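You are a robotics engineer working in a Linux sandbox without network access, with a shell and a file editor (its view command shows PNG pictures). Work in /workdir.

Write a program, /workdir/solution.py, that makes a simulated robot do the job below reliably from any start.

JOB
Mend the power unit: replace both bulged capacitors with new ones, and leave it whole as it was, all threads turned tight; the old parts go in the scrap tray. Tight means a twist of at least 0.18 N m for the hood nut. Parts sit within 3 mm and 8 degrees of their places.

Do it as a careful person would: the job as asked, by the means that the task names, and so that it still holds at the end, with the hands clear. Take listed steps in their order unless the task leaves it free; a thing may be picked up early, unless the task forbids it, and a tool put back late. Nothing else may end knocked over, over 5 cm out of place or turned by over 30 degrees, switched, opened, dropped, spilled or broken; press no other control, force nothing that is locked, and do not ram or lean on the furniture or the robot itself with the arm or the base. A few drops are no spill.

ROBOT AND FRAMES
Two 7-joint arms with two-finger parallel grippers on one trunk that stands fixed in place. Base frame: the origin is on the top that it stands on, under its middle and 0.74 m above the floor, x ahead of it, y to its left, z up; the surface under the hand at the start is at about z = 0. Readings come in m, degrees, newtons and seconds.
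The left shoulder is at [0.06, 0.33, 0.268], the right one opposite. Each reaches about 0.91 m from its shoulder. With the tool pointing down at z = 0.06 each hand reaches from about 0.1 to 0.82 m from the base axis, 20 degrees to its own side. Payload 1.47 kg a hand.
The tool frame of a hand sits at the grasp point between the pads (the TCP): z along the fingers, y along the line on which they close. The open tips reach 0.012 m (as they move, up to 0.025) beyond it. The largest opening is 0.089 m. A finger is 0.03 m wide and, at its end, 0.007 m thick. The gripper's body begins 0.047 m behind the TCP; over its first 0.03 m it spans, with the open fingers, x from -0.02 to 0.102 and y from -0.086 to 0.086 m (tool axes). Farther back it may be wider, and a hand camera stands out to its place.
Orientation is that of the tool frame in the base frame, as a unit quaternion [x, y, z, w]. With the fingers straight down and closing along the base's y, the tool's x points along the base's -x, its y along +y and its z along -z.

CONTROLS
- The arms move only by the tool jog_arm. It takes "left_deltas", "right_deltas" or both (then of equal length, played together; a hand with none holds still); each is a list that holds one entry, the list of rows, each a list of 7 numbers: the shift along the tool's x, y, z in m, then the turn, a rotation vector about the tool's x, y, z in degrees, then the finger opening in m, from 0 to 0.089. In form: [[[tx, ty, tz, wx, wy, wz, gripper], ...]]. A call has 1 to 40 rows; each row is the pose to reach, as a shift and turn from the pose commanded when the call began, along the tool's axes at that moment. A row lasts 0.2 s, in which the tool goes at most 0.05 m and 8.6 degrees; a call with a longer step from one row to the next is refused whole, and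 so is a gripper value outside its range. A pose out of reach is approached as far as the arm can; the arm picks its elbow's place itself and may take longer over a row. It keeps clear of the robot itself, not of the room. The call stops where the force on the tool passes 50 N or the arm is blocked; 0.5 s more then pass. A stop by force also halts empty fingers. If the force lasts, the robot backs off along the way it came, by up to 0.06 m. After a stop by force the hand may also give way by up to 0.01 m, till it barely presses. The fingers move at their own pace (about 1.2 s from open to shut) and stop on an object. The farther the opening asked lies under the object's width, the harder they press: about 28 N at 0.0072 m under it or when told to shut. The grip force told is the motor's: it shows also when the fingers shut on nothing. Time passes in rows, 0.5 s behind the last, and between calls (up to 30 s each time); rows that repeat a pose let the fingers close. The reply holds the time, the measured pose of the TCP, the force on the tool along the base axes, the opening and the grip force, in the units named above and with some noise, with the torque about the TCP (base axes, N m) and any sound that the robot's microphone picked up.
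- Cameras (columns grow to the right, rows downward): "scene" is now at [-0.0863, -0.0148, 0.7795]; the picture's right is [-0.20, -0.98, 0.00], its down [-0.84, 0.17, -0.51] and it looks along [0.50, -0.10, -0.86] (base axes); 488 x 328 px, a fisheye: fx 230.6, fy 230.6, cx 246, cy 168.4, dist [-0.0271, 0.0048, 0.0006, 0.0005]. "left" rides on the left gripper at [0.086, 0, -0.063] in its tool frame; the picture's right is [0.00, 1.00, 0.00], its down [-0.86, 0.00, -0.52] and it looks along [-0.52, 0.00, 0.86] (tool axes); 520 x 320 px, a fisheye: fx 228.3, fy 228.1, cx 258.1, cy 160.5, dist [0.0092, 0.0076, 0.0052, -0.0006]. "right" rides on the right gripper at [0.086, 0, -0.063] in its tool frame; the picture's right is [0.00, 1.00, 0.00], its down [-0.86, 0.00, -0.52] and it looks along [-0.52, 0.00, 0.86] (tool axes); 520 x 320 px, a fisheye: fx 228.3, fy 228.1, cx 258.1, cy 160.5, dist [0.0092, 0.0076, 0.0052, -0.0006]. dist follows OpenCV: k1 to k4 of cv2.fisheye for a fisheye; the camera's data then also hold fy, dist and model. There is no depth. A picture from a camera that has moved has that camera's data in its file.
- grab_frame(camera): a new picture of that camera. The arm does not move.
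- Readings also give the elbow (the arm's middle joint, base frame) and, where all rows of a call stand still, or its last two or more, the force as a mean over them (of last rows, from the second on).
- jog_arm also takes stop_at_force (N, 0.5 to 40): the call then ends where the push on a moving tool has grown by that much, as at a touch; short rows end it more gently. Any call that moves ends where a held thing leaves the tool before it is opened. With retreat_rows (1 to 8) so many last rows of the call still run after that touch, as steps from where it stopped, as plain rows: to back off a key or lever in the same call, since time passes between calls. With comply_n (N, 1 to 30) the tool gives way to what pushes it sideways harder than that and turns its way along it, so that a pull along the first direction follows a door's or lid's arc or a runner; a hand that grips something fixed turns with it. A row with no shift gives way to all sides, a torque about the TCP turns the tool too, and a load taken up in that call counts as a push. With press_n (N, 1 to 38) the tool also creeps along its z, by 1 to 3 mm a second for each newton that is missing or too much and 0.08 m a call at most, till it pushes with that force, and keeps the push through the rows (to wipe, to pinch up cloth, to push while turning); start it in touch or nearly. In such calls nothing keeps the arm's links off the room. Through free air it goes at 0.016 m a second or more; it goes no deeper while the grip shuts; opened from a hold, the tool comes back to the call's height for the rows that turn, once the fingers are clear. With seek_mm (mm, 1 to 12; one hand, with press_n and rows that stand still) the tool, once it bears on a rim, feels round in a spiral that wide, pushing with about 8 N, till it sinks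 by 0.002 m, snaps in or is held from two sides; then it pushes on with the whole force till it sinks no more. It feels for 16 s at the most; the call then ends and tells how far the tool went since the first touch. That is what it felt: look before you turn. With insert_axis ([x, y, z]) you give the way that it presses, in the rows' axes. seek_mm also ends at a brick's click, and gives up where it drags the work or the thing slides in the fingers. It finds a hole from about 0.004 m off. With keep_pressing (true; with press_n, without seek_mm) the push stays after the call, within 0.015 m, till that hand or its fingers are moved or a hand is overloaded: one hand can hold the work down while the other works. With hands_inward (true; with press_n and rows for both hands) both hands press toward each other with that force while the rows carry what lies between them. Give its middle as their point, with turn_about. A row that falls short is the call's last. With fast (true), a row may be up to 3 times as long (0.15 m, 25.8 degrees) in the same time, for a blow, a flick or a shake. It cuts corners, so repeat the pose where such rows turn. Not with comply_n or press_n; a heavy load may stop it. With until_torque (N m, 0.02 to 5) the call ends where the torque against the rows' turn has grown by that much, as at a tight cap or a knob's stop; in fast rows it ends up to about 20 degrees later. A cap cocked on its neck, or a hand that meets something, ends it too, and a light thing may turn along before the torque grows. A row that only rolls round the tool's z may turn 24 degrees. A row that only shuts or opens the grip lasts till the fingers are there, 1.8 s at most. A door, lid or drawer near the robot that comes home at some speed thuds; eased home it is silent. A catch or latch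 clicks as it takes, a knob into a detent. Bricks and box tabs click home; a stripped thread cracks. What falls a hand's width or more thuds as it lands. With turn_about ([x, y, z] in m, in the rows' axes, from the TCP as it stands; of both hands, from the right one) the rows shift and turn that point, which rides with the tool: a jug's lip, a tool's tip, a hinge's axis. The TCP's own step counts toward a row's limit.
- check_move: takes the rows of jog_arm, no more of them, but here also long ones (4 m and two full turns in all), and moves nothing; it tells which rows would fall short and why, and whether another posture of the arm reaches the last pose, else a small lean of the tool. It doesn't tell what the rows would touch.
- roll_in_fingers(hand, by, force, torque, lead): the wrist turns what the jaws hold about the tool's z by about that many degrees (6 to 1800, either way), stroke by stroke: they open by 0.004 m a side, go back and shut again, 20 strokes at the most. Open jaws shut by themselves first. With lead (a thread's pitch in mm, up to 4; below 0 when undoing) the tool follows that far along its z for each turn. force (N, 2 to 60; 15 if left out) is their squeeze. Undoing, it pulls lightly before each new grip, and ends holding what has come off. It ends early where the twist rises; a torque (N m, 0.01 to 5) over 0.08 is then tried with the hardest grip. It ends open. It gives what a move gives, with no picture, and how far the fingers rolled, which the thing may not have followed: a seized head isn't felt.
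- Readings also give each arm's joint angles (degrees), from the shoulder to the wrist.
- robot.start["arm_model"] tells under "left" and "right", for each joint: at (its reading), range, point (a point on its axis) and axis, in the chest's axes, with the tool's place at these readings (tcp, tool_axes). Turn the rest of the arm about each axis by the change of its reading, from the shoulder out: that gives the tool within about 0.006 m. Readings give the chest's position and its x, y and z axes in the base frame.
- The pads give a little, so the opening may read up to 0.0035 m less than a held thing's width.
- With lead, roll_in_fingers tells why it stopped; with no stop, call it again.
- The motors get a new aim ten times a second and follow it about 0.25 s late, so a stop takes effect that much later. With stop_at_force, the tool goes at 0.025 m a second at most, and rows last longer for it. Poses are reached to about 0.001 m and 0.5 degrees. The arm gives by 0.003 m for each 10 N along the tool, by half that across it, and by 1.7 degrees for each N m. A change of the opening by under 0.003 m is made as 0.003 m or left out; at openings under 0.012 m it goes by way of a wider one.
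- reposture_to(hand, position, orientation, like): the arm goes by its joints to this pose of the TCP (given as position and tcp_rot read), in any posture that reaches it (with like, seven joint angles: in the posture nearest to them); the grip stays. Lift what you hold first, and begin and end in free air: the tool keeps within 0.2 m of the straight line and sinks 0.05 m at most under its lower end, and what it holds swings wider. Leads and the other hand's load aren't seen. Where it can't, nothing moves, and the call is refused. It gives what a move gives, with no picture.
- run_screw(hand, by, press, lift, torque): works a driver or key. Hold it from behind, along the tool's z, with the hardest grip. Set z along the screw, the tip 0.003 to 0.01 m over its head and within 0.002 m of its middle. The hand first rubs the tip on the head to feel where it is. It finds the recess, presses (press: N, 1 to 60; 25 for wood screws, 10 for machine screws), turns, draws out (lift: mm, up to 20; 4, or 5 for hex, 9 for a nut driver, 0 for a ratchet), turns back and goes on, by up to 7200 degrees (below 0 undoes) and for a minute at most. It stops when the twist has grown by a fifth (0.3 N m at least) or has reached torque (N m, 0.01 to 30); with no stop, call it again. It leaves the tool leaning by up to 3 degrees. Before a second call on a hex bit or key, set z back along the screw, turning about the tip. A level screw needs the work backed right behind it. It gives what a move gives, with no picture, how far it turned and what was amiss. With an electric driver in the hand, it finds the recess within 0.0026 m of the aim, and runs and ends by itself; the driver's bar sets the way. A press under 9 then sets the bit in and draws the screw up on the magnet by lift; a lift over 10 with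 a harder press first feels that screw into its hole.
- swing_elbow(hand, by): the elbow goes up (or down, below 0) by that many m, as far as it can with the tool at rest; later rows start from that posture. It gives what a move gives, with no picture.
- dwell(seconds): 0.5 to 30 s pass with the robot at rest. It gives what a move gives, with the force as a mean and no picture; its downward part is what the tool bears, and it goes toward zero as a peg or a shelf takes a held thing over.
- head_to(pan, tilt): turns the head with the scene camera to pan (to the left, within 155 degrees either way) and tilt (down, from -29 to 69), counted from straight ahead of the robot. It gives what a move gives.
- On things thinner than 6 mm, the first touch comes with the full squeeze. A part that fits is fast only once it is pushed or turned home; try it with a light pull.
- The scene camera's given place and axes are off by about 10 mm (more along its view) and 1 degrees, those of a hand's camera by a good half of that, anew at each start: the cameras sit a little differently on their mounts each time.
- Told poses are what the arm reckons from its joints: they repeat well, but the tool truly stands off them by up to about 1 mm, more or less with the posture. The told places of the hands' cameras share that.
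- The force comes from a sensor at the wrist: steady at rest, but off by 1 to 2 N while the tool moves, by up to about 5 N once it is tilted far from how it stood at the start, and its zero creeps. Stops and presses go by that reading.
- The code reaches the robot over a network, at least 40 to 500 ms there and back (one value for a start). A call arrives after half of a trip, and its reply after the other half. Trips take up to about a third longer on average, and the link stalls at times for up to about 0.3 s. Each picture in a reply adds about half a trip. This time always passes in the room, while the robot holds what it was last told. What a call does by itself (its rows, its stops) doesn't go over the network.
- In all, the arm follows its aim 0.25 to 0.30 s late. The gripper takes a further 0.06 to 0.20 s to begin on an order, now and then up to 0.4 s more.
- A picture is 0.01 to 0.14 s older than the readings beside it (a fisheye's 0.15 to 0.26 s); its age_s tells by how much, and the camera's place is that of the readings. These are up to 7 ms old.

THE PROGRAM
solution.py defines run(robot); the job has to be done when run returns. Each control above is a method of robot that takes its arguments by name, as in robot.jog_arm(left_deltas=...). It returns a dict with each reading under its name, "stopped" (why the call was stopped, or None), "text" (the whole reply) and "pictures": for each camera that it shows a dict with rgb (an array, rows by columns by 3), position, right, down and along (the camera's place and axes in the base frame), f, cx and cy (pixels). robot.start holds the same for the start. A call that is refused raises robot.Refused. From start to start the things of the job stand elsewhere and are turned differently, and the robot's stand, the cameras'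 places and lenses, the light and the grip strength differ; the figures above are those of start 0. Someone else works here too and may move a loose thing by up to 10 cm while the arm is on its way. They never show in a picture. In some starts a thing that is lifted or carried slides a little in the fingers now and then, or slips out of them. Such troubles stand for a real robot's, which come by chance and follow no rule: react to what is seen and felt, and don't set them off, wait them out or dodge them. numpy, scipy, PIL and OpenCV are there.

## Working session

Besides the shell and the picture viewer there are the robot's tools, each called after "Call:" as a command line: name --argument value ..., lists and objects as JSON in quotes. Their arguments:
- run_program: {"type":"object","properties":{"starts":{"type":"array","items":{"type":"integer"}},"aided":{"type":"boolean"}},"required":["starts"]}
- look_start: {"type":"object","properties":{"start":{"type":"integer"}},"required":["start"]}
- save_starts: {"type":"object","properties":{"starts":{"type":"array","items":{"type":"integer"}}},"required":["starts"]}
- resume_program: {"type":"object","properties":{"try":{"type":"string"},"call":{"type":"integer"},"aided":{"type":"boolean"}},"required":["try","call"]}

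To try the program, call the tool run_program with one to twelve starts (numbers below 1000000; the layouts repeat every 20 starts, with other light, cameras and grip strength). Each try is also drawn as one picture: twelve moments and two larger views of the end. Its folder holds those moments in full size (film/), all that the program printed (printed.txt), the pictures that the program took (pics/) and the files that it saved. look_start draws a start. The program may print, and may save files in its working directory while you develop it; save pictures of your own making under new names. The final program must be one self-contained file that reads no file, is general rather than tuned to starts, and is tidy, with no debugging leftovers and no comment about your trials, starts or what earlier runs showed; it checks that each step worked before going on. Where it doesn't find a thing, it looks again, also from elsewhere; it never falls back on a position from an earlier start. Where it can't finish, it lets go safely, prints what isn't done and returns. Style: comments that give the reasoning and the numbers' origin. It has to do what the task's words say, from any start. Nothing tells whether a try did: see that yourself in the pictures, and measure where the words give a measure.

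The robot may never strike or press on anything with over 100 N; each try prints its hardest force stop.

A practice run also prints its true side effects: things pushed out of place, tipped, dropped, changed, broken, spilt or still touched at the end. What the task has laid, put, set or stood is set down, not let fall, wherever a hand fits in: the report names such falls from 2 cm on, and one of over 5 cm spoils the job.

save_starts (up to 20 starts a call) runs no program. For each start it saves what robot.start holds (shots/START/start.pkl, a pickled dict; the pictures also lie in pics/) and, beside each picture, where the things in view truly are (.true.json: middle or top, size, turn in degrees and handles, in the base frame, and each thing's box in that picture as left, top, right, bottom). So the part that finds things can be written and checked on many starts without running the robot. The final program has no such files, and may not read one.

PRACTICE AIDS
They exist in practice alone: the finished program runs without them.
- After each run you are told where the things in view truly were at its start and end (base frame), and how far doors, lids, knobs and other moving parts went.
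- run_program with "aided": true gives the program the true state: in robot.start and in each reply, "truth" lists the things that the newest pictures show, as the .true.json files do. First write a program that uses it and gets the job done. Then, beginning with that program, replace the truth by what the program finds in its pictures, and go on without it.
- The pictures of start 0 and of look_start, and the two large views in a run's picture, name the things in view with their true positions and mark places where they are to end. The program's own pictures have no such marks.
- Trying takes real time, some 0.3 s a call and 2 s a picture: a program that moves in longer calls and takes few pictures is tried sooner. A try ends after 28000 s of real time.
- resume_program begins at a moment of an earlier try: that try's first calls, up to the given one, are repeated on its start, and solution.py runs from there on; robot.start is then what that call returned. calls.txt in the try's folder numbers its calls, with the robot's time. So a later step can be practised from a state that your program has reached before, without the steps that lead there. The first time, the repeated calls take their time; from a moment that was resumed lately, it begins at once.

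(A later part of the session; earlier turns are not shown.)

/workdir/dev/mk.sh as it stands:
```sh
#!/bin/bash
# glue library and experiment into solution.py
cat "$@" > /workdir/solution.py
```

```bash
cd /workdir; wc -l src/*.py; cat mk.sh final.sh; cat dev/ed.py; cat src/s3_arm.py
```

```text
     1 src/d_all.py
    23 src/d_drop.py
    24 src/d_fault.py
    16 src/d_flip.py
     1 src/d_open.py
    29 src/d_plug.py
     9 src/d_spare.py
    28 src/d_t.py
    19 src/d_x.py
    81 src/hooks.py
   106 src/s1_base.py
   501 src/s2_vision.py
   209 src/s3_arm.py
   221 src/s4_hand.py
  1162 src/s5_job.py
    13 src/s6_run.py
  2443 total
#!/bin/bash
# usage: mk.sh driver.py [run step]
cd /workdir/src
cat s1_base.py s2_vision.py s3_arm.py s4_hand.py s5_job.py hooks.py "$1" > ../solution.py
if [ -n "$2" ]; then
  L=$(grep "^{'step': $3," ../runs/$2/states.txt | tail -1); echo "STATE = $L" >> ../solution.py; echo "$L" | cut -c1-30
fi
python3 -c "import ast;ast.parse(open('/workdir/solution.py').read())"
#!/bin/bash
# builds the final solution.py: no hooks, no notes
cd /workdir/src
cat s1_base.py s2_vision.py s3_arm.py s4_hand.py s5_job.py s6_run.py > /tmp/raw.py
python3 - <<'P'
import ast
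s=open('/tmp/raw.py').read(); L=s.split('\n'); drop=set()
for n in ast.walk(ast.parse(s)):
    if isinstance(n,ast.Expr) and isinstance(n.value,ast.Call) and getattr(n.value.func,'attr','')=='note': drop|=set(range(n.lineno-1,n.end_lineno))
    if isinstance(n,ast.FunctionDef) and n.name=='note': drop|=set(range(n.lineno-1,n.end_lineno+1))
out='\n'.join(l for i,l in enumerate(L) if i not in drop).rstrip('\n')+'\n'
ast.parse(out); assert 'note(' not in out
open('/workdir/solution.py','w').write(out); print(out.count('\n'),'lines; longest',max(map(len,out.split('\n'))))
P
def sub(f, old, new, count=1):
    p='/workdir/src/'+f; s=open(p).read()
    assert s.count(old)>=1, ('missing', old[:60])
    assert count!=1 or s.count(old)==1, ('ambiguous', old[:60])
    open(p,'w').write(s.replace(old,new))
def cut(f, a, b, new):
    p='/workdir/src/'+f; s=open(p).read()
    assert s.count(a)==1, ('start', s.count(a), a[:60])
    i=s.index(a); j=s.index(b,i+1) if b else len(s)
    open(p,'w').write(s[:i]+new+s[j:])
# ---------------------------------------------------------------------------- moving

class Trouble(Exception):
    """A step did not work; it may be worth another try."""


class Dropped(Trouble):
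    """What the fingers held is no longer between them."""


class FellShort(Trouble):
    """The arm does not reach the goal."""


class Moved(Trouble):
    """The unit is not where it was."""


# Where the tool is: at yaw 0 the camera is on the robot's side; a positive lean tips the camera's
# side up, a bank tips the hand sideways.  The yaw is never wrapped, for the wrist cannot turn all
# the way round.
Stance = namedtuple('Stance', 'p yaw lean bank', defaults=(0.0, 0.0))
DOWN = np.diag([-1.0, 1.0, -1.0])
SHOULDERS = {'left': np.array([0.06, 0.33, 0.268]), 'right': np.array([0.06, -0.33, 0.268])}
WRIST_RANGE = 150.0              # of the last joint's 175: nearer its end the elbow swings away


def tool_pose(stance):
    return Pose(stance.p, turn('ZYX', stance[1:]) @ DOWN)


def stance_of(tool, near_yaw):
    yaw, lean, bank = Rotation.from_matrix(tool.R @ DOWN).as_euler('ZYX', degrees=True)
    return Stance(tool.p, near_yaw + wrap(yaw - near_yaw), lean, bank)


def tilted(*stances):
    return any(stance.lean or stance.bank for stance in stances)


def raised(stance, by):
    return stance._replace(p=stance.p + [0, 0, by])


def backed(stance, by):
    """Along the fingers."""
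    return stance._replace(p=tool_pose(stance)([0, 0, -by]))


def angle_between(a, b):
    """At the most, on the way from one stance to the other."""
    return np.hypot(abs(a.yaw - b.yaw) + abs(a.bank - b.bank), a.lean - b.lean)


def between(a, b, share):
    return Stance(*(u + share * (v - u) for u, v in zip(a, b)))


class Arm:
    """One arm, moved along straight lines between stances."""

    def __init__(self, robot, side):
        self.robot, self.side = robot, side
        self.shoulder = SHOULDERS[side]
        self.heard = ''          # the sounds since this was last emptied
        self.read(robot.start)
        # Yaws are counted so that the wrist is in the middle with the camera away from the shoulder.
        self.aim = Stance(*stance_of(self.pose, self.joints[6] + heading(self.pose.p - self.shoulder) + 180)[:2])
        self.opening = min(self.width, 0.089)
        self.holding = None      # width of the thing in the fingers

    def read(self, reply):
        def reading(name):
            return np.array(reply[f'{self.side}_{name}'], float)

        self.pose = Pose(reading('position'), Rotation.from_quat(reading('tcp_rot')).as_matrix())
        self.force, self.torque = reading('contact_force'), reading('wrist_torque')
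        self.width, self.joints = float(reading('gripper_width')), reading('joint angles')
        self.heard += ''.join(line for line in reply['text'].splitlines() if line.startswith('heard'))

    def middle_yaw(self, point):
        """The yaw at which the left wrist would be in the middle of its range above point."""
        swing = wrap(heading(point - self.shoulder) - heading(self.aim.p - self.shoulder))
        return self.aim.yaw - self.joints[6] + swing

    def easy_yaw(self, point, yaw, period=360, spread=WRIST_RANGE):
        """The like of yaw that is nearest the middle of the wrist's range, or as near as it goes."""
        middle = self.middle_yaw(point)
        return middle + np.clip(wrap(yaw - middle, period), -spread, spread)

    def deltas(self, rows):
        """jog_arm's argument for (stance, opening) rows."""
        start, table = tool_pose(self.aim), []
        for stance, opening in rows:
            step = start.inverse() @ tool_pose(stance)
            spin = Rotation.from_matrix(step.R).as_rotvec(degrees=True)
            if not tilted(stance, self.aim):                            # a plain roll may pass 180
                spin = [0, 0, self.aim.yaw - stance.yaw]
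            table.append([float(value) for value in (*step.p, *spin, opening)])
        return {f'{self.side}_deltas': [table]}

    def line(self, start, goal, opening, stride=0.045):
        """Rows from start to goal, each within jog_arm's limits."""
        length, angle = np.linalg.norm(goal.p - start.p), angle_between(start, goal)
        twist = 23.9 if not tilted(start, goal) and length < 1e-5 * angle else 8.4      # a plain roll may be faster
        count = int(np.ceil(max(length / stride, angle / twist, 1) - 1e-9))
        return [(between(start, goal, k / count), opening) for k in range(1, count)] + [(goal, opening)]

    def play(self, rows, **options):
        """Runs the rows; returns whether they were stopped on the way."""
        while rows:
            # A turn with a tilt is written as one rotation vector, so it has to stay under 180.
            count = next((k for k, (stance, _) in enumerate(rows[:40])
                          if k and tilted(stance, self.aim) and angle_between(stance, self.aim) > 170), 40)
            batch, rows = rows[:count], rows[count:]
            reply = self.robot.jog_arm(**self.deltas(batch), **options)
            self.read(reply)
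            if reply['stopped']:
                path = [(self.aim, self.opening)] + batch
                passed = [(between(a, b, share), opening) for (a, _), (b, opening) in zip(path, path[1:])
                          for share in np.linspace(0, 1, 21)]
                self.aim, self.opening = min(passed, key=lambda row: np.hypot(*self.error(row[0]) * [1000, 1]))
            else:
                self.aim, self.opening = batch[-1]
            if self.holding and self.opening == 0 and self.width < self.holding - 0.006:
                self.holding = None
                raise Dropped('the part slipped out of the fingers')
            if reply['stopped']:
                return True
        return False

    def error(self, stance):
        """How far the tool is from the stance: (m, degrees)."""
        spin = Rotation.from_matrix(self.pose.R.T @ tool_pose(stance).R).magnitude()
        return np.array([np.linalg.norm(self.pose.p - stance.p), np.degrees(spin)])

    def go(self, *stances, opening=None, exact=False):
        """Through free air by way of the stances.  exact: correct even half a millimetre."""
        opening = self.opening if opening is None else opening
        goal, rows = stances[-1], []
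        for start, end in zip((self.aim,) + stances, stances):
            rows += self.line(start, end, opening, 0.03 if self.holding else 0.045)
        if self.play(rows + rows[-1:]):                                 # the last row twice, to come to rest
            raise Trouble('the hand was stopped on its way')
        distance, angle = self.error(goal)
        if distance > 0.0015 or angle > 0.8:
            self.aim = stance_of(self.pose, goal.yaw)
            if distance > 0.012 or angle > 5:
                raise FellShort('the hand fell short of its goal')
        elif exact and distance > 0.0005:
            # The joints' play adds to a short move, so only part of the error is made up.
            self.aim = goal._replace(p=goal.p + 0.6 * (self.pose.p - goal.p))
        else:
            return
        self.play(self.line(self.aim, goal, opening) + [(goal, opening)])

    def feel(self, goal, force, stride=0.005):
        """Slowly to the goal; returns whether a push of that force ended the move first."""
        return self.play(self.line(self.aim, goal, self.opening, stride), stop_at_force=force)

    def descend(self, goal, exact=False):
        """Down to where the way should be free, slowly enough to stop if it is not."""
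        if self.feel(goal, 8):
            raise Trouble('something is in the way')
        if exact:
            self.go(goal, exact=True)

    def lift(self, z):
        """Straight up; returns whether the load is caught.  A pull of 13 N would tip the unit."""
        goal = self.aim._replace(p=at_height(self.aim.p, z))
        caught = self.feel(goal, 10 + np.clip(self.force[2], 0, 20))    # a push that is left eases first
        if not caught and self.error(goal)[0] > 0.0015:
            self.go(goal)
        return caught

    def press(self, force, seconds, **options):
        """Pushes along the tool with a steady force, then eases off.

        Left strained, the arm would spring sideways by some millimetres at its next move."""
        still = [(self.aim, self.opening)]
        self.play(still * round(seconds / 0.2), press_n=force, **options)
        self.note(self.pose.p, self.force)
        self.play(still * 8, press_n=2, comply_n=1)
        self.aim = Stance(*stance_of(self.pose, self.aim.yaw)[:2], *self.aim[2:])

    def note(self, *words):
        pass

    def fingers(self, opening):
        self.holding = None
        self.play([(self.aim, opening)])

    def straighten(self):
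        """Puts the elbow back on top, the tool ending where it is; it may stray by some cm."""
        swing = heading(self.aim.p - self.shoulder)
        orientation = Rotation.from_matrix(tool_pose(self.aim).R).as_quat().tolist()
        joints = [-float(swing), 0, 0, 135, 0, 55, float(wrap(self.aim.yaw - swing - 180))]
        try:
            self.read(self.robot.reposture_to(hand=self.side, position=self.aim.p.tolist(), orientation=orientation, like=joints))
        except self.robot.Refused:
            print('the elbow stays as it is')

    def reaches(self, *stances):
        """Whether the arm can go by way of the stances without falling short."""
        rows = [(between(start, end, share), self.opening)
                for start, end in zip((self.aim,) + stances, stances) for share in (0.25, 0.5, 0.75, 1)]
        return 'every row is in reach' in self.robot.check_move(**self.deltas(rows))['text']
```

```bash
cd /workdir; cat src/s1_base.py; cat src/s4_hand.py
```

```text
"""Mend the power unit: swap its two bulged capacitors for the spares and close it again.

The left hand does the work and its camera does the seeing.  Lengths are in m, angles in
degrees, forces in N.  Sizes of parts were measured in rectified pictures and by touch.
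"""
from collections import namedtuple
from contextlib import suppress
from functools import lru_cache

import cv2
import numpy as np
from scipy.optimize import least_squares, minimize
from scipy.spatial.transform import Rotation

# ---------------------------------------------------------------------------- the parts

MAT_Z = 0.008                    # top of the job board; the table round it is at 0
BASE_Z = 0.025                   # rim of the unit's base
BOARD_Z = 0.026                  # circuit board, on which the capacitors and the hood stand
BAR_Z = 0.075                    # top of the clamp bar in its place
HOOD_Z = 0.077                   # top of the hood in its place
STUD_Z = 0.092                   # tips of the two studs
HOLDER_Z = 0.024                 # top of the wooden holder for spares
TRAY_Z, TRAY_FLOOR_Z = 0.032, 0.012
MAT_FRONT, MAT_SIDE = 0.19, 0.36 # the mat's edges, from the unit's middle
LEAFLET_X = 0.14                 # the leaflet's foot is this far behind the unit's middle
STUDS = (0.098, -0.098)          # along the unit from its middle, like the sockets
SOCKETS = (-0.066, -0.022, 0.022, 0.066)
HOLES = (-0.035, 0.035)          # along the holder from its middle
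CAP_R, CAP_H, PIN_H = 0.0125, 0.040, 0.007
STRIPE = 27.5                    # the pale polarity stripe spans this angle to either side
NUT_R, NUT_H, PITCH = 0.013, 0.013, 0.001
DISC_H = 0.010                   # of a nut's knurled disc; the rest of its height is a collar below
BAR_H, HOOD_H, HANDLE_H = 0.008, 0.051, 0.020
REACH_OF_TIPS = 0.025            # of the fingers beyond the grasp point, at the openings used here


def finger_thickness(up, x):
    """Of a finger, that far up from its tip and x from its middle: a plate, a block behind it, then links."""
    block = 0.0145 if abs(x) < 0.008 else 0.007
    return np.interp(up, [0.008, 0.010, 0.035, 0.045, 0.06], [0.007, block, block, 0.025, 0.040])


# ---------------------------------------------------------------------------- geometry

def turn(axis, degrees):
    return Rotation.from_euler(axis, degrees, degrees=True).as_matrix()


def wrap(degrees, period=360):
    return (degrees + period / 2) % period - period / 2


def heading(vector):
    return np.degrees(np.arctan2(vector[1], vector[0]))


def apart(a, b):
    """Distance on the level."""
    return np.hypot(a[0] - b[0], a[1] - b[1])


def at_height(point, z):
    return np.array([point[0], point[1], z])


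class Pose:
    """A place and an orientation; calling it takes local points to the outer frame."""

    def __init__(self, p=(0, 0, 0), R=np.eye(3)):
        self.p, self.R = np.array(p, float), R

    def __call__(self, points):
        return self.p + np.asarray(points, float) @ self.R.T

    def __matmul__(self, other):
        return Pose(self(other.p), self.R @ other.R)

    def local(self, points):
        return (np.asarray(points, float) - self.p) @ self.R

    def inverse(self):
        return Pose(-self.p @ self.R, self.R.T)

    def nudged(self, step):
        """Shifted by step[:3] in the outer frame, turned by step[3:] about its own axes."""
        return Pose(self.p + step[:3], self.R @ Rotation.from_rotvec(step[3:], degrees=True).as_matrix())

    @property
    def yaw(self):
        return heading(self.R[:, 0])

    @property
    def slant(self):
        """The sine of its z's angle from the upright."""
        return np.hypot(*self.R[:2, 2])


def level(point, z, yaw):
    return Pose(at_height(point, z), turn('z', yaw))


def turned_to(pose, yaw):
    """Turned about its own z, which is taken to be near upright."""
    return pose @ Pose(R=turn('z', yaw - pose.yaw))

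# ---------------------------------------------------------------------------- room for the hand

# Something in the way, as an upright block: its level pose (with the height of its top) and its
# half size, to which a radius may be added all round.
Block = namedtuple('Block', 'top half_x half_y radius', defaults=(0.0,))

# What stands on the circuit board: x, y and height of the top, then the size of its block.
FIXTURES = [(0.0455, -0.045, 0.051, 0.0075, 0.035),                     # heat sink
            (0.043, 0.055, 0.051, 0.008, 0.020), (0.042, 0.054, 0.044, 0.012, 0.014),       # transformer
            (-0.046, 0.010, 0.038, 0, 0, 0.004), (-0.046, -0.080, 0.038, 0, 0, 0.004),      # small parts
            (-0.046, -0.022, 0.030, 0.004, 0.010), *[(0, y, STUD_Z, 0, 0, 0.005) for y in STUDS]]
CAP_BODY = np.vstack([circle(CAP_R, z, count=16) for z in (-CAP_H / 2, 0, CAP_H / 2)])
CAP_HULL = np.vstack([CAP_BODY, circle(0.005, -CAP_H / 2 - PIN_H, count=6)])


@lru_cache(maxsize=None)
def gripper_points(opening):
    """Points on the fingers, between them and on the gripper's body, in the tool frame."""
    points = []
    for up in (0, 0.005, 0.010, 0.015, 0.025, 0.035, 0.045, 0.06):     # above the fingertips
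        points += [[x, y, REACH_OF_TIPS - up] for x in (-0.015, -0.011, -0.007, 0, 0.007, 0.011, 0.015)
                   for y in np.linspace(-1, 1, 15) * (opening / 2 + finger_thickness(up, x))]
    wide = 0.0415 + opening / 2                                         # 0.086 when fully open
    points += [[x, y, -0.047] for x in np.linspace(-0.02, 0.102, 14) for y in np.linspace(-wide, wide, 14)]
    # Further back: the camera on one side, the motor's round housing on the other.
    points += [[x, y, z] for x in (0.11, -0.04) for y in np.linspace(-0.04, 0.04, 9) for z in (-0.077, -0.11, -0.15)]
    return np.array(points)


def clearance(points, blocks):
    """The least distance of the points from the blocks; below zero if one is inside."""
    least = np.inf
    for block in blocks:
        local = block.top.local(points)
        out = np.abs(local[:, :2]) - [block.half_x, block.half_y]
        beside = np.hypot(*np.maximum(out, 0).T) + np.minimum(out.max(1), 0) - block.radius
        least = min(least, np.maximum(beside, local[:, 2]).min())
    return least


def over(point, blocks, margin):
    return bool(clearance(np.array([at_height(point, 0)]), blocks) < margin)


def cap_block(cap):
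    """A capacitor with its pins, standing or lying."""
    middle = cap([0, 0, -PIN_H / 2])
    top = cap.p[2] + abs(cap.R[2, 2]) * CAP_H / 2 + cap.slant * CAP_R
    return Block(level(middle, top, heading(cap.R[:, 2])), max(CAP_R, cap.slant * (CAP_H + PIN_H) / 2), CAP_R)


def tray_blocks(tray):
    return [Block(tray @ Pose([side * 0.046, 0, 0]), 0.002, 0.065) for side in (-1, 1)] + \
           [Block(tray @ Pose([0, side * 0.063, 0]), 0.048, 0.002) for side in (-1, 1)]


def unit_blocks(unit, sockets):
    """The open unit: its base first, then what stands on it, with capacitors in those sockets."""
    sizes = [(0, 0, BOARD_Z - 0.002, 0.069, 0.122), *FIXTURES, *[(0, y, BOARD_Z + CAP_H, 0, 0, CAP_R) for y in sockets]]
    return [Block(unit @ Pose(size[:3]), *size[3:]) for size in sizes]


def hood_blocks(hood):
    return [Block(hood, 0.063, 0.114), Block(hood @ Pose([0, 0, HANDLE_H]), 0.008, 0.035)]


def bar_blocks(bar):
    return [Block(bar, 0.008, 0.107)]


def nut_blocks(nut):
    return [Block(Pose(nut.p + [0, 0, NUT_R * nut.slant]), 0, 0, NUT_R)]


def holder_blocks(holder):
    return [Block(holder, 0.018, 0.053)]


def mat_block(site):
    return Block(site @ Pose([0, 0, MAT_Z]), MAT_FRONT, MAT_SIDE)


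def leaflet_blocks(site):
    """It leans back by 34 degrees: three steps."""
    return [Block(site @ Pose([LEAFLET_X + back + 0.1, 0, top]), 0.1, 0.2) for back, top in ((0, 0.07), (0.045, 0.14), (0.09, 0.28))]


def stance_for(held, point, yaw, lean=None):
    """The stance at that yaw which has a held part's origin at point; without a lean, upright."""
    if lean is None:
        lean = np.degrees(np.arctan2(held.R[0, 2], -held.R[2, 2]))
        lean = lean if abs(lean) > 0.7 else 0.0
    return Stance(point - tool_pose(Stance(np.zeros(3), yaw, lean))(held.p), yaw, lean)


def yaw_in_hand(held):
    """By how much the upright part's yaw exceeds the tool's."""
    return (tool_pose(stance_for(held, np.zeros(3), 0.0)) @ held).yaw


def resting_height(cap):
    """Of a capacitor's middle over its lowest point."""
    return -(CAP_HULL @ cap.R[2]).min()


# Openings for a capacitor's 25 mm, with the hand's offset to one side: the more play the better.
CAP_OPENINGS = ((0.037, 0), (0.034, 0.0025), (0.034, -0.0025), (0.029, 0))


def side_grasps(cap, yaw, lean, shifts):
    """(stance, opening) pairs that take a lying capacitor across its body, the roomiest first.

    The lowest corner of the fingertips stays 1.5 mm above what the capacitor lies on."""
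    tool = tool_pose(Stance(np.zeros(3), yaw, lean)).R
    floor = cap.p[2] - CAP_R * cap.slant - abs(cap.R[2, 2]) * CAP_H / 2
    lowest = floor + 0.0015 - REACH_OF_TIPS * tool[2, 2] + 0.015 * abs(tool[2, 0])
    for opening, aside in CAP_OPENINGS:
        for shift in shifts:
            middle = cap([0, 0, shift]) + aside * tool[:, 1]
            depth = max((middle[2] - lowest) / tool[2, 2], 0.013)
            yield Stance(middle - depth * tool[:, 2], yaw, lean), opening


def any_grasps(cap, square):
    """The like for a capacitor in any pose, even by one end or somewhat off the square yaw.

    The pads must cover 12 mm of its length; the more they do and the squarer, the better."""
    rings = cap(np.array([circle(CAP_R, z, count=16) for z in np.linspace(-CAP_H / 2, CAP_H / 2, 21)]))
    holds = []
    for yaw in square + np.array([0, 8, -8, 16, -16, 30, -30, 45, -45, 65, -65, 90]):
        for along in np.linspace(-0.024, 0.024, 9):
            for tips in np.linspace(-0.010, 0.010, 5):                  # over its middle
                tool = tool_pose(Stance(cap.p + turn('z', yaw) @ [along, 0, tips + REACH_OF_TIPS], yaw))
                x, y, z = tool.local(rings).T
                pinched = np.count_nonzero((np.abs(x.mean(0)) < 0.015) & (z.mean(0) < REACH_OF_TIPS - 0.003))
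                if pinched >= 6:
                    across = y[(np.abs(x) < 0.017) & (z < REACH_OF_TIPS)]
                    width, middle = np.ptp(across), tool([0, (across.max() + across.min()) / 2, 0])
                    holds.append((2000 * width + 100 * abs(along) - pinched, width, Stance(middle, yaw), tool.R[:, 1]))
    holds.sort(key=lambda hold: hold[0])
    return [(stance._replace(p=stance.p + aside * side), opening) for opening, aside in CAP_OPENINGS
            for _, width, stance, side in holds if width < min(opening - 2 * abs(aside) - 0.002, 2 * CAP_R + 0.006)]


def room_for(stance, opening, blocks, enough=0.003):
    """Round the hand; more than enough is no better."""
    return min(clearance(tool_pose(stance)(gripper_points(opening)), blocks), enough)


def roomiest(grasps, blocks):
    """The first of the grasps with the most room: (room, stance, opening)."""
    best = -np.inf, None, None
    for stance, opening in grasps:
        room = room_for(stance, opening, blocks)
        if room > best[0]:
            best = room, stance, opening
        if room == 0.003:
            break
    return best


class BoardMap:
    """What one view shows of the circuit board, by square millimetres.

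    strange is 1 where something grey hides it, and 0 where a known part or a finger does.  Where
    it is orange it is only slightly below 0, since a leak's stain has the same colour."""

    def __init__(self, view, unit, parts):
        self.unit, self.eye = unit, unit.local(view.eye.p)
        x, y = np.meshgrid(np.arange(-56, 57) / 1000, np.arange(-106, 107) / 1000)
        board = unit(np.dstack([x, y, 0 * x + BOARD_Z]))
        bare = view.shows(board).astype(np.float32)
        for part in parts:
            top = part.top(np.vstack([circle(part.radius + 0.001, 0, count=12) + corner
                                      for corner in rectangle(part.half_x, part.half_y, 0)]))
            bare *= 1 - self.hidden_by(np.vstack([top, top * [1, 1, 0] + [0, 0, BOARD_Z]]))
        red, _, blue = cv2.split(cv2.GaussianBlur(view.colours(board), (0, 0), 0.7))
        warmth = (red - blue) / (red + blue + 10)
        grey = np.clip(4 - 6 * warmth / np.percentile(warmth, 70), 0, 1).astype(np.float32)
        grey = cv2.morphologyEx(grey * bare, cv2.MORPH_OPEN, np.ones((2, 2)))
        self.strange = 1.2 * grey - 0.2 * bare

    def cells(self, points):
        """Where on the board the points appear."""
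        rays = self.unit.local(points) - self.eye
        return np.float32((self.eye + rays * (BOARD_Z - self.eye[2]) / rays[..., 2:])[..., :2] * 1000 + [56, 106])

    def hidden_by(self, points):
        mask = np.zeros((213, 113), np.uint8)
        cv2.fillConvexPoly(mask, np.rint(cv2.convexHull(self.cells(points)) * 16).astype(np.int32), 255, cv2.LINE_AA, 4)
        return mask / np.float32(255)


def stray_cap(views, unit, blocks):
    """The pose, clear of the unit's blocks, in which a capacitor hides most of what is strange.

    Also returns how much that is, in square millimetres a view."""
    maps = [BoardMap(view, unit, blocks[1:]) for view in views]
    spots = unit(np.concatenate([lattice(0.064, 0.114) + [0, 0, BOARD_Z + z] for z in (0.0125, 0.02, 0.028, 0.038)]))
    votes = sum(cv2.remap(cv2.GaussianBlur(m.strange, (0, 0), 8), m.cells(spots), None, cv2.INTER_LINEAR) for m in maps)
    middle = spots.reshape(-1, 3)[votes.argmax()]

    def pose(x):
        return Pose(middle + x[:3] / 1000, turn('z', 3 * x[3]) @ turn('y', 3 * x[4]))

    def cost(x):
        # It tends to lie low, and the parts' blocks are up to 3 mm too generous.
        hull = pose(x)(CAP_HULL)
        overlap = max(BOARD_Z - hull[:, 2].min(), -0.003 - clearance(hull, blocks[1:]), 0)
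        height = hull[:, 2].mean() - BOARD_Z - CAP_R
        return 5e4 * overlap + 3e3 * height - np.mean([(m.hidden_by(hull) * m.strange).sum() for m in maps])

    def descend(x):
        simplex = x + np.vstack([np.zeros(5), 4 * np.eye(5)])
        return minimize(cost, x, method='Nelder-Mead', options={'initial_simplex': simplex, 'xatol': 0.3, 'fatol': 2})

    starts = [np.array([0, 0, 0, yaw / 3, tilt / 3]) for yaw in range(0, 360, 30) for tilt in (20, 45, 70, 90, 135)]
    best = descend(min(map(descend, sorted(starts, key=cost)[:8]), key=lambda result: result.fun).x)
    return pose(best.x), -best.fun
```

```bash
cd /workdir; sed -n 1,420p src/s5_job.py
```

```text
# ---------------------------------------------------------------------------- the job

# A part that is looked for.  height: of its top over what it lies on; step: between the yaws
# that a search tries.  If it comes off the unit, also blocks: the room it takes; seat: its top's
# pose there; above: of the grasp point over its top; width: between the shut fingers; opening: of
# the fingers as they come down round it; rest: where it waits, on the free left of the mat; room:
# half size needed there; asides: of the grasp point towards the camera, the usual one first (with
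# which the picture takes in the bar's near end).
Part = namedtuple('Part', 'name shape height step blocks seat above width opening rest room asides', defaults=[None] * 7 + [[0]])
NUTS = [Part(name, NUT, NUT_H, 180, nut_blocks, Pose([0, stud, HOOD_Z + NUT_H]), 0.0145, 2 * NUT_R, 0.040, (x, 0.296), (0.03, 0.03),
             (0, 0.008, -0.008))
        for name, stud, x in zip(('left nut', 'right nut'), STUDS, (-0.055, 0.045))]
HOOD_PART = Part('hood', HOOD, HOOD_H, 3, hood_blocks, Pose([0, 0, HOOD_Z]), 0.028, 0.016, 0.040, (-0.005, 0.205), (0.066, 0.117))
BAR_PART = Part('clamp bar', BAR, BAR_H, 2, bar_blocks, Pose([0, 0, BAR_Z]), 0.0187, 0.016, 0.032, (-0.005, 0.336), (0.016, 0.11),
                (0.018, 0, 0.035, -0.018, 0.05, -0.035, -0.05, 0.07, -0.07))
TRAY_PART = Part('tray', TRAY, TRAY_Z - MAT_Z, 5)
HOLDER_PART = Part('holder', HOLDER, HOLDER_Z - MAT_Z, 5)

TRAVEL_Z = 0.135                 # keeps the fingertips 13 mm over the handle, the highest thing
THREAD = 0.006                   # length over which a nut engages
SEATED = 0.0025                  # a load this near its seat's height is home
STROKE = 270.0                   # of the wrist, when it turns a nut
TIGHT = 0.24                     # N m read at the wrist: the 0.18 asked for, and thrice the reading's noise
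LEANING_YAWS = (150, 135, 120, 105)          # leaning far, the hand must point away from the trunk
CAP_ABOVE = 0.022                # grasp point over a standing capacitor's middle
# With its stripe up, to either side, or down.  The stripe's edge is easily taken for the body's,
# so each group is searched by itself.
LYING_GROUPS = [[lying(towards, roll) for towards in range(0, 180, 10) for roll in rolls]
                for rolls in ((0, 25, -25), (50, 72, 95), (-50, -72, -95), (180,))]
STANDING_TURNS = [turn('z', yaw) for yaw in range(0, 360, 15)]
UPENDED_TURNS = [R @ turn('x', 180) for R in STANDING_TURNS]


def slope(part):
    """Of its axis from the upright, whichever end is up."""
    return np.degrees(np.arcsin(min(part.slant, 1)))


def stands(part):
    """On either end."""
    return slope(part) < 45


def upright(part):
    return part.R[2, 2] > 0.7


class Job:
    def __init__(self, robot):
        self.robot, self.arm = robot, Arm(robot, 'left')
        self.told_mount = self.arm.pose.inverse() @ camera_pose(robot.start['pictures']['left'])
        self.mount, self.offset = self.told_mount, Pose()
        self.unit = None         # level pose at table height; y runs along the row of sockets
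        self.site = None         # where the unit first stood; the mat and the leaflet go by this
        self.hood_seat = HOOD_PART.seat                                 # in the unit's frame
        self.filled, self.bulged = set(SOCKETS), []
        self.tray = self.holder = None
        self.scrapped = 0.0      # share of the tray's floor that was covered at the last count
        self.loose = {}          # last known pose of each part that is off its seat, by name
        self.load = self.held = None                                    # name, and pose in the tool's frame
        self.haven = None        # (point, yaw) where the load can be put back
        self.moves = []          # (place, move) of what has been tried since the last grip

    # ------------------------------------------------------------------------ looking

    def view_of(self, picture):
        tool = self.offset.inverse() @ camera_pose(picture) @ self.told_mount.inverse()
        return View(picture, tool, self.mount, self.arm.width)

    def look(self):
        return self.view_of(self.robot.grab_frame(camera='left')['pictures']['left'])

    def travel(self, goal, opening=None, over=TRAVEL_Z, exact=False):
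        """Up, across at a safe height, and down to the goal."""
        here, route = self.arm.aim, []
        if here.p[2] < over - 0.002:
            route.append(here._replace(p=at_height(here.p, over)))
        across = [at_height(end.p, max(over, end.p[2])) for end in (here, goal)]
        if self.site and apart(*across) > 0.12:
            # A turning hand needs 0.07 m of room in front of the leaflet.
            for end, stance in zip(across, (here, goal)):
                if self.site.local(end)[0] > LEAFLET_X - 0.07:
                    route.append(stance._replace(p=self.site([0.05, *self.site.local(end)[1:]])))
        route.append(goal._replace(p=across[1]))
        if goal.p[2] > over - 0.012:
            self.arm.go(*route, goal, opening=opening, exact=exact)
        else:
            self.arm.go(*route, opening=opening)
            self.arm.descend(goal, exact)

    def look_at(self, point, yaw=None, z=TRAVEL_Z, size=0.0):
        """A picture with the point nearly under the camera, clear of the fingers and their shade.

        The picture ends just behind the camera, so a thing of some size is put further forward."""
        yaw = self.side_yaw(point) if yaw is None else yaw
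        height = z + 0.063 - point[2]
        ahead = turn('z', yaw) @ [0.086 - max(0.22 * height, size - 0.2 * height), 0, 0]
        with suppress(FellShort):                                       # a picture from nearby serves too
            self.travel(Stance(self.within_reach(at_height(point, z) + ahead), yaw))
        return self.look()

    def side_yaw(self, point):
        """Camera towards the robot's right, as for all work in the unit, or as near that as it goes."""
        return self.arm.easy_yaw(point, self.site.yaw + 90, spread=120)

    def within_reach(self, point):
        """The nearest place where the left hand can point down, clear of leaflet and right arm."""
        x, y, z = self.site.local(point)
        if x > 0.08 and abs(y) < 0.33:
            point = self.site([0.08, y, z])
        for shoulder, least, most in ((SHOULDERS['right'], 0.18, np.inf), (SHOULDERS['left'], 0.23, 0.68)):
            out = (point - shoulder) * [1, 1, 0]
            point = point + out * (np.clip(np.linalg.norm(out), least, most) / np.linalg.norm(out) - 1)
        return point

    def places_round(self, near):
        """Where to look for a thing that is not just where it was expected, the nearest first."""
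        grid = [self.site([x, y, near[2]]) for x in (-0.02, -0.16) for y in np.arange(-0.45, 0.46, 0.15)]
        places = [near + self.site.R @ [0, y, 0] for y in (0, -0.1, 0.1)] + sorted(grid, key=lambda p: apart(p, near))
        return [place for place in places if apart(self.within_reach(place), place) < 0.1]

    def over_unit(self, point, margin=0.006):
        return np.all(np.abs(self.unit.local(point)[:2]) < np.add([0.069, 0.122], margin))

    def on_mat(self, point, margin):
        return np.all(np.abs(self.site.local(point)[:2]) < np.add([MAT_FRONT, MAT_SIDE], margin))

    def in_tray(self, point):
        return np.all(np.abs(self.tray.local(point)[:2]) < [0.046, 0.063])

    def floors(self, point, margin):
        """Heights that a thing within margin of the point can rest on."""
        heights, hood = [], self.loose.get(HOOD_PART.name)
        if not self.over_unit(point, -margin):
            heights += [MAT_Z] if self.on_mat(point, -margin) else [MAT_Z, 0.0]
        if self.over_unit(point, margin):
            heights += [BOARD_Z, BOARD_Z + CAP_H] if hood else [HOOD_Z]
        if hood and over(point, hood_blocks(hood), margin):
            heights += [MAT_Z + HOOD_H]
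        return heights

    def at_rest(self, part, pose):
        """Where a part that was let go ends up.  Beside the unit it lies flat, or a nut on its rim.

        The hand's height is not to be trusted for that: the part may have slid in the fingers."""
        if self.over_unit(pose.p):
            return pose
        floor = min(self.floors(pose.p, 0), key=lambda z: abs(z + part.height - pose.p[2]))
        return Pose(at_height(pose.p, floor + part.height), turn('z', pose.yaw) if stands(pose) else lying(heading(pose.R[:, 2])))

    def known_pose(self, part):
        return self.loose.get(part.name) or self.unit @ part.seat

    def seated(self, part, pose):
        """A nut counts as soon as it is on its stud."""
        offset = self.unit.local(pose.p) - part.seat.p
        if part.shape is NUT:
            return np.hypot(*offset[:2]) < 0.005 and abs(offset[2] - THREAD / 2) < 0.007 and slope(pose) < 15
        return np.linalg.norm(offset) < 0.003 and abs(wrap(pose.yaw - self.unit.yaw, 180)) < 2

    def lies_clear(self, part, pose):
        """Flat beside the unit.  A nut may also be on its rim, but needs room all round."""
        if self.over_unit(pose.p) or pose.p[2] > MAT_Z + part.height + 0.004:
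            return False
        if part.shape is NUT:
            return not 12 < slope(pose) < 75 and not over(pose.p, self.blocks(part.name), 0.03)
        return slope(pose) < 5

    def astray(self, part, pose):
        """Of a part that comes off the unit: whether it is neither on its seat nor laid down."""
        return bool(part.seat) and not self.seated(part, pose) and not self.lies_clear(part, pose)

    def close_look(self, part, guess):
        """The match for a part within about a centimetre of the guess, and a view of it."""
        shape, z = part.shape, max(TRAVEL_Z, guess.p[2] + 0.09)
        view = self.look_at(guess.p, z=z, size=shape.size)
        match = refine(view, shape, guess)
        if match.quality < 0.85:
            match = preferring(match, fit([view], shape, match.pose, rise=0.01, tilt=8))
        if shape in (NUT, BAR) and match.quality > 0.5 and (match.quality < 0.85 or self.astray(part, match.pose)):
            # It may lie up on something, which takes two views to tell.
            yaw = self.grip_yaws(part, match.pose)[0]
            views = [self.look_at(match.pose.p + turn('z', yaw) @ [0, y, 0], yaw, z, shape.size) for y in (0.035, -0.035)]
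            match, view = fit(views, shape, match.pose), views[0]
            if match.quality < 0.85:
                match = preferring(match, aslant(views, shape, match.pose))
            self.note('two views')
        self.note('locate', part.name, match.quality, match.pose.p * 1000, match.pose.yaw, match.pose.R[:, 2])
        return match, view

    def guesses_near(self, part, place):
        """What might be the part in a view of the place, the likeliest first."""
        view = self.look_at(place, z=0.16 + part.height, size=0.08)
        turns = [turn('z', yaw) for yaw in range(0, 180, part.step)]
        turns += [lying(towards) for towards in range(0, 360, 15) if part.shape is NUT]
        guesses = []
        for floor in self.floors(place, 0.15):
            poses = [match.pose for match in scan(view, part.shape, at_height(place, floor + part.height), 0.15, turns)]
            poses = [pose for pose in poses if floor in self.floors(pose.p, part.shape.size)]
            guesses += [fit([view], part.shape, pose, tilt=0 if stands(pose) else 5) for pose in poses[:3]]
        return sorted(guesses, key=lambda match: -match.quality)

    def locate(self, part, expected):
        """Finds a part where it is expected, else round there; returns its pose and a close view.

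        Other things may match by up to 0.7, so the search goes on till a clear find or to its end."""
        twins = [self.known_pose(nut) for nut in NUTS if part.shape is NUT and nut is not part]

        def wanted(match, quality):
            if part is HOLDER_PART and apart(match.pose.p, expected.p) < 0.002:
                quality -= 0.2                                          # it is as it was, though spares hide much of it
            return match.quality > quality and all(apart(match.pose.p, twin.p) > 0.02 for twin in twins)

        first = self.at_rest(part, expected)
        if part is HOOD_PART and self.astray(part, expected):           # seen from well above its raised end
            first = hood_aslant(self.look_at(expected.p, z=0.24, size=PATCHES.size), expected).pose
        finds = [self.close_look(part, first)]
        for place in [] if wanted(finds[0][0], 0.7 if stands(expected) else 0.62) else self.places_round(expected.p):
            for guess in [match for match in self.guesses_near(part, place) if wanted(match, 0.5)][:2]:
                if not any(wanted(match, 0.75) or np.linalg.norm(match.pose.p - guess.pose.p) < 0.004 for match, _ in finds):
                    finds.append(self.close_look(part, guess.pose))
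            if any(wanted(match, 0.75) for match, _ in finds):
                break
        finds = [(match, view) for match, view in finds if wanted(match, 0.62)]
        if not finds:
            raise Trouble(f'the {part.name} is not to be found')
        (pose, _, _), view = max(finds, key=lambda find: find[0].quality)
        return pose @ Pose(R=turn('z', 180 * round(wrap(expected.yaw - pose.yaw) / 180))), view

    def locate_tray(self):
        """The first guess, here and for the holder, is its usual place on the mat."""
        pose, view = self.locate(TRAY_PART, self.tray or self.site @ Pose([0, -0.28, TRAY_Z]))
        self.tray = level(pose.p, pose.p[2], pose.yaw)
        return view

    def locate_holder(self):
        pose, view = self.locate(HOLDER_PART, self.holder or self.site @ Pose([-0.08, -0.225, HOLDER_Z]))
        self.holder = level(pose.p, min(self.floors(pose.p, 0.02), key=lambda z: abs(z + HOLDER_PART.height - pose.p[2]))
                            + HOLDER_PART.height, pose.yaw)
        return view

    def blocks(self, taken=None):
        """All that is known to stand in the hand's way, but for the part that is or will be taken."""
        blocks = unit_blocks(self.unit, self.filled) + leaflet_blocks(self.site)
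        blocks += (tray_blocks(self.tray) if self.tray else []) + (holder_blocks(self.holder) if self.holder else [])
        return blocks + [block for part in (*NUTS, HOOD_PART, BAR_PART) if part.name not in (taken, self.load)
                         for block in part.blocks(self.known_pose(part))]

    def note(self, *words):
        pass

    # ------------------------------------------------------------------------ the unit

    def find_unit(self):
        """Finds the hood, and from it both the unit and the true seat of the camera."""
        turns = [turn('z', yaw) for yaw in range(-90, 90, 3)]
        for y in (0.12, 0.28, -0.04):
            self.travel(Stance(np.array([0.36, y, 0.27]), 180.0))
            view = self.look()
            # Uncalibrated, the camera's height is off by enough to matter to the vents' spacing.
            rough = [scan(view, HOOD, np.array([0.37, y, HOOD_Z + rise]), 0.16, turns)[0] for rise in np.linspace(-0.02, 0.02, 5)]
            match = best_of(fit([view], HOOD, guess.pose, rise=0.02, tilt=3) for guess in rough)
            self.note('hood', match.quality, match.pose.p * 1000, match.pose.yaw)
            if match.quality > 0.75:                                    # vents one step out match by 0.65
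                break
        else:
            raise Trouble('the unit is not to be found')
        hood = level(match.pose.p, HOOD_Z, wrap(match.pose.yaw, 180))
        pictures, tools = [], []
        for x, y, yaw in ((0, 0, 255), (-0.03, 0.05, 180), (-0.03, -0.05, 180), (-0.04, 0, 90), (0.04, 0, 90)):
            self.travel(Stance(hood([x, y, 0.095]), hood.yaw + yaw))
            pictures.append(self.look().lens)
            tools.append(self.arm.pose)
        self.told_mount, self.offset = told_seat(tools, [camera_pose(picture) for picture in pictures])
        mount, hood, misfit = calibrate([self.view_of(picture) for picture in pictures], self.told_mount, hood)
        self.note('told', self.told_mount.p * 1000, self.offset.p * 1000)
        self.note('calibrated', misfit, hood.p * 1000, hood.yaw, (mount.p - self.mount.p) * 1000)
        if misfit > 0.7:                                                # pixels; 0.2 to 0.4 is usual
            raise Trouble('the views of the hood do not agree')
        self.mount = mount
        self.unit = self.site = level(hood.p, 0, hood.yaw)

    def unit_face(self):
        """What shows of the unit just now, and where that is in the unit's frame."""
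        return (BASE, Pose([0, 0, BASE_Z])) if HOOD_PART.name in self.loose else (HOOD, self.hood_seat)

    def sight_unit(self):
        """Measures the unit anew, wherever within 0.12 m it now stands."""
        shape, seat = self.unit_face()
        for rise in (0.13, 0.17, 0.13):
            face = self.unit @ seat
            view = self.look_at(face.p, 90 + self.unit.yaw, face.p[2] + rise, shape.size)
            match = refine(view, shape, face)
            self.note('sight', match.quality, (match.pose.p - face.p) * 1000, match.pose.yaw - face.yaw)
            if match.quality < 0.6:
                turns = [face.R @ turn('z', yaw) for yaw in range(-45, 46, 3)]
                match = best_of(fit([view], shape, guess.pose) for guess in search(view, shape, face.p, 0.12, turns))
            if match.quality > 0.45:
                self.unit = match.pose @ seat.inverse()
                if match.quality > 0.55 and apart(match.pose.p, face.p) < 0.015:
                    return
        raise Trouble('the unit is not where it was')

    def check_unit(self, view):
        """Makes sure from a close view that the unit has not been moved, and follows a small shift."""
        shape, seat = self.unit_face()
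        face = self.unit @ seat
        match = fit([view], shape, face, spin=2)
        shift = apart(match.pose.p, face.p)
        self.note('unit', match.quality, (match.pose.p - face.p) * 1000, match.pose.yaw - face.yaw)
        if match.quality < 0.25 or shift > 0.0025:
            raise Moved('the unit has moved')
        if match.quality > 0.5 and shift > 0.001:                       # less is within the view's error
            self.unit = match.pose @ seat.inverse()

    # ------------------------------------------------------------------------ taking and laying down

    def untried(self, thing, move):
        """Notes a move; False if it was made before on a thing in that place, so in vain."""
        if any(move == earlier and apart(thing.p, place) < 0.006 for place, earlier in self.moves):
            return False
        self.moves.append((thing.p, move))
        return True

    def grip(self, name, pose, stance, width):
        """Down from above with open fingers, and shut; the width tells whether the part is there."""
        arm = self.arm
        if arm.feel(stance, 7) and arm.pose.p[2] > stance.p[2] + 0.004:
            raise Trouble('the fingers met something on the way down')
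        arm.fingers(0)
        if not -0.004 < arm.width - width < 0.003:
            raise Trouble(f'the fingers closed on {arm.width:.3f} m instead of {width:.3f} m')
        arm.holding, self.load, self.haven = width, name, None
        self.held = arm.pose.inverse() @ pose
        self.held.p[1] = 0                                              # the closing fingers centre it
        self.moves.clear()

    def recheck(self, shape, view):
        """Finds the load in a picture: it may have slid or swung between the fingers.

        One view hardly tells a level shift from a slide down the fingers.  The grip is sure to
        about a millimetre, so more than that is taken for a slide."""
        was = view.tool @ self.held
        shifted = fit([view], shape, was)
        slid = best_of(fit([view], shape, Pose(was.p - [0, 0, by], was.R), shift=0.0001, rise=0.003, tilt=3)
                       for by in np.arange(-0.002, 0.009, 0.002))
        match = preferring(shifted, slid) if apart(shifted.pose.p, was.p) < 0.0015 else preferring(slid, shifted)
        self.note('held', shifted.quality, (now := view.tool.inverse() @ shifted.pose).p * 1000, yaw_in_hand(now), 'was', self.held.p * 1000, yaw_in_hand(self.held),
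                  'free', slid.quality, (free := view.tool.inverse() @ slid.pose).p * 1000, free.R[:2, 2] * 57.3, 'SLID' * (match is slid))
        if match.quality < (0.55 if shape is HOOD else 0.4):            # vents one step out still half match
            raise Trouble(f'the {self.load} does not sit in the fingers as it should')
        self.held = view.tool.inverse() @ match.pose

    def grip_yaws(self, part, pose):
        """Across a long part or a sloping nut; round a flat nut, any way."""
        arm = self.arm
        if part.shape is not NUT:
            return [arm.easy_yaw(pose.p, heading(pose.R[:, 1]), 180)]
        if slope(pose) < 12:
            return [arm.easy_yaw(pose.p, self.side_yaw(pose.p) + more) for more in (0, 90, -90, 180, 45, -45)]
        yaw = heading(pose.R[:, 2]) + 180                               # so that a lean will bring its top up
        return [arm.easy_yaw(pose.p, yaw, 360 if abs(wrap(yaw - arm.middle_yaw(pose.p))) < WRIST_RANGE else 180)]

    def pick(self, part, pose, view):
        """Takes hold of a located part from above, where the fingers have room and have not failed before."""
        def grasp(pose, yaw, aside, beside):
            ahead, left, _ = turn('z', yaw).T
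            along = ahead if part.shape is NUT else pose.R[:, 1] * np.sign(pose.R[:, 1] @ ahead)
            if part is HOOD_PART and slope(pose) > 5:                   # square to its top, or the handle would be missed
                square = turn('z', 90 * round(wrap(yaw - pose.yaw) / 90))
                return stance_of(Pose(beside * left) @ pose @ Pose([0, 0, part.above], square @ DOWN), yaw)
            return Stance(pose.p - aside * along + beside * left + [0, 0, part.above], yaw)

        ways = [(yaw, aside, beside) for beside in (0, 0.0045, -0.0045) for aside in part.asides for yaw in self.grip_yaws(part, pose)]
        if not self.seated(part, pose):
            tips = pose.p[2] + part.above - REACH_OF_TIPS
            blocks = [block for block in self.blocks(part.name) + [mat_block(self.site)] if block.top.p[2] > tips]
            ways.sort(key=lambda way: -room_for(grasp(pose, *way), part.opening, blocks, 0.005))
            ways = [next((way for way in ways if self.untried(pose, (round(way[0] / 20), *way[1:]))), ways[0])]
        yaw, *offsets = ways[0]
        self.travel(backed(grasp(pose, yaw, *offsets), 0.04), part.opening, max(TRAVEL_Z, pose.p[2] + part.shape.size * pose.slant + 0.05))
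        close = self.look()
        match = preferring(fit([view, close], part.shape, pose), triangulate([view, close], part.shape, pose))
        self.note('pick', part.name, match.quality, match.pose.p * 1000, match.pose.yaw, match.pose.R[:, 2], yaw, offsets)
        # Someone may have moved it since the last picture.
        if fit([close], part.shape, match.pose).quality < 0.4 or match.quality < 0.5:
            raise Trouble(f'the {part.name} is no longer where it was seen')
        stance = grasp(match.pose, yaw if part.shape is NUT else yaw + wrap(match.pose.yaw - pose.yaw), *offsets)
        self.arm.descend(backed(stance, 0.025), exact=True)
        self.grip(part.name, match.pose, stance, part.width)
        self.note('gripped', self.held.p * 1000)

    def lower(self, stance, depth=0.004):
        """Lowers the load till it rests, at most depth under the stance; returns how much too high."""
        self.arm.feel(raised(stance, -depth), 3.5, stride=0.002)
        return self.arm.pose.p[2] - stance.p[2]

    def release(self, opening, rise=0.05):
        """Opens the fingers and lifts them clear; returns where the load was left."""
        pose = self.arm.pose @ self.held
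        self.load = None
        self.arm.fingers(opening)
        self.arm.go(raised(self.arm.aim, rise))
        return pose

    def lean_down(self, stances, blocks, opening):
        """Sets the load down at the first of the stances that the hand has room and reach for."""
        arm = self.arm
        for stance in stances:
            route = [Stance(at_height(stance.p, TRAVEL_Z), stance.yaw), raised(stance, 0.07)]
            if room_for(stance, opening, blocks) > 0.001 and arm.reaches(*route, stance):
                self.travel(route[0])
                arm.go(route[1])
                arm.descend(raised(stance, 0.012), exact=True)
                self.lower(stance)
                self.note('stood', stance.yaw, arm.pose.p[2] - stance.p[2], arm.force)
                pose = self.release(opening, 0.07)
                arm.go(route[0])
                return pose
        raise Trouble(f'there is no room to set the {self.load} down')
```

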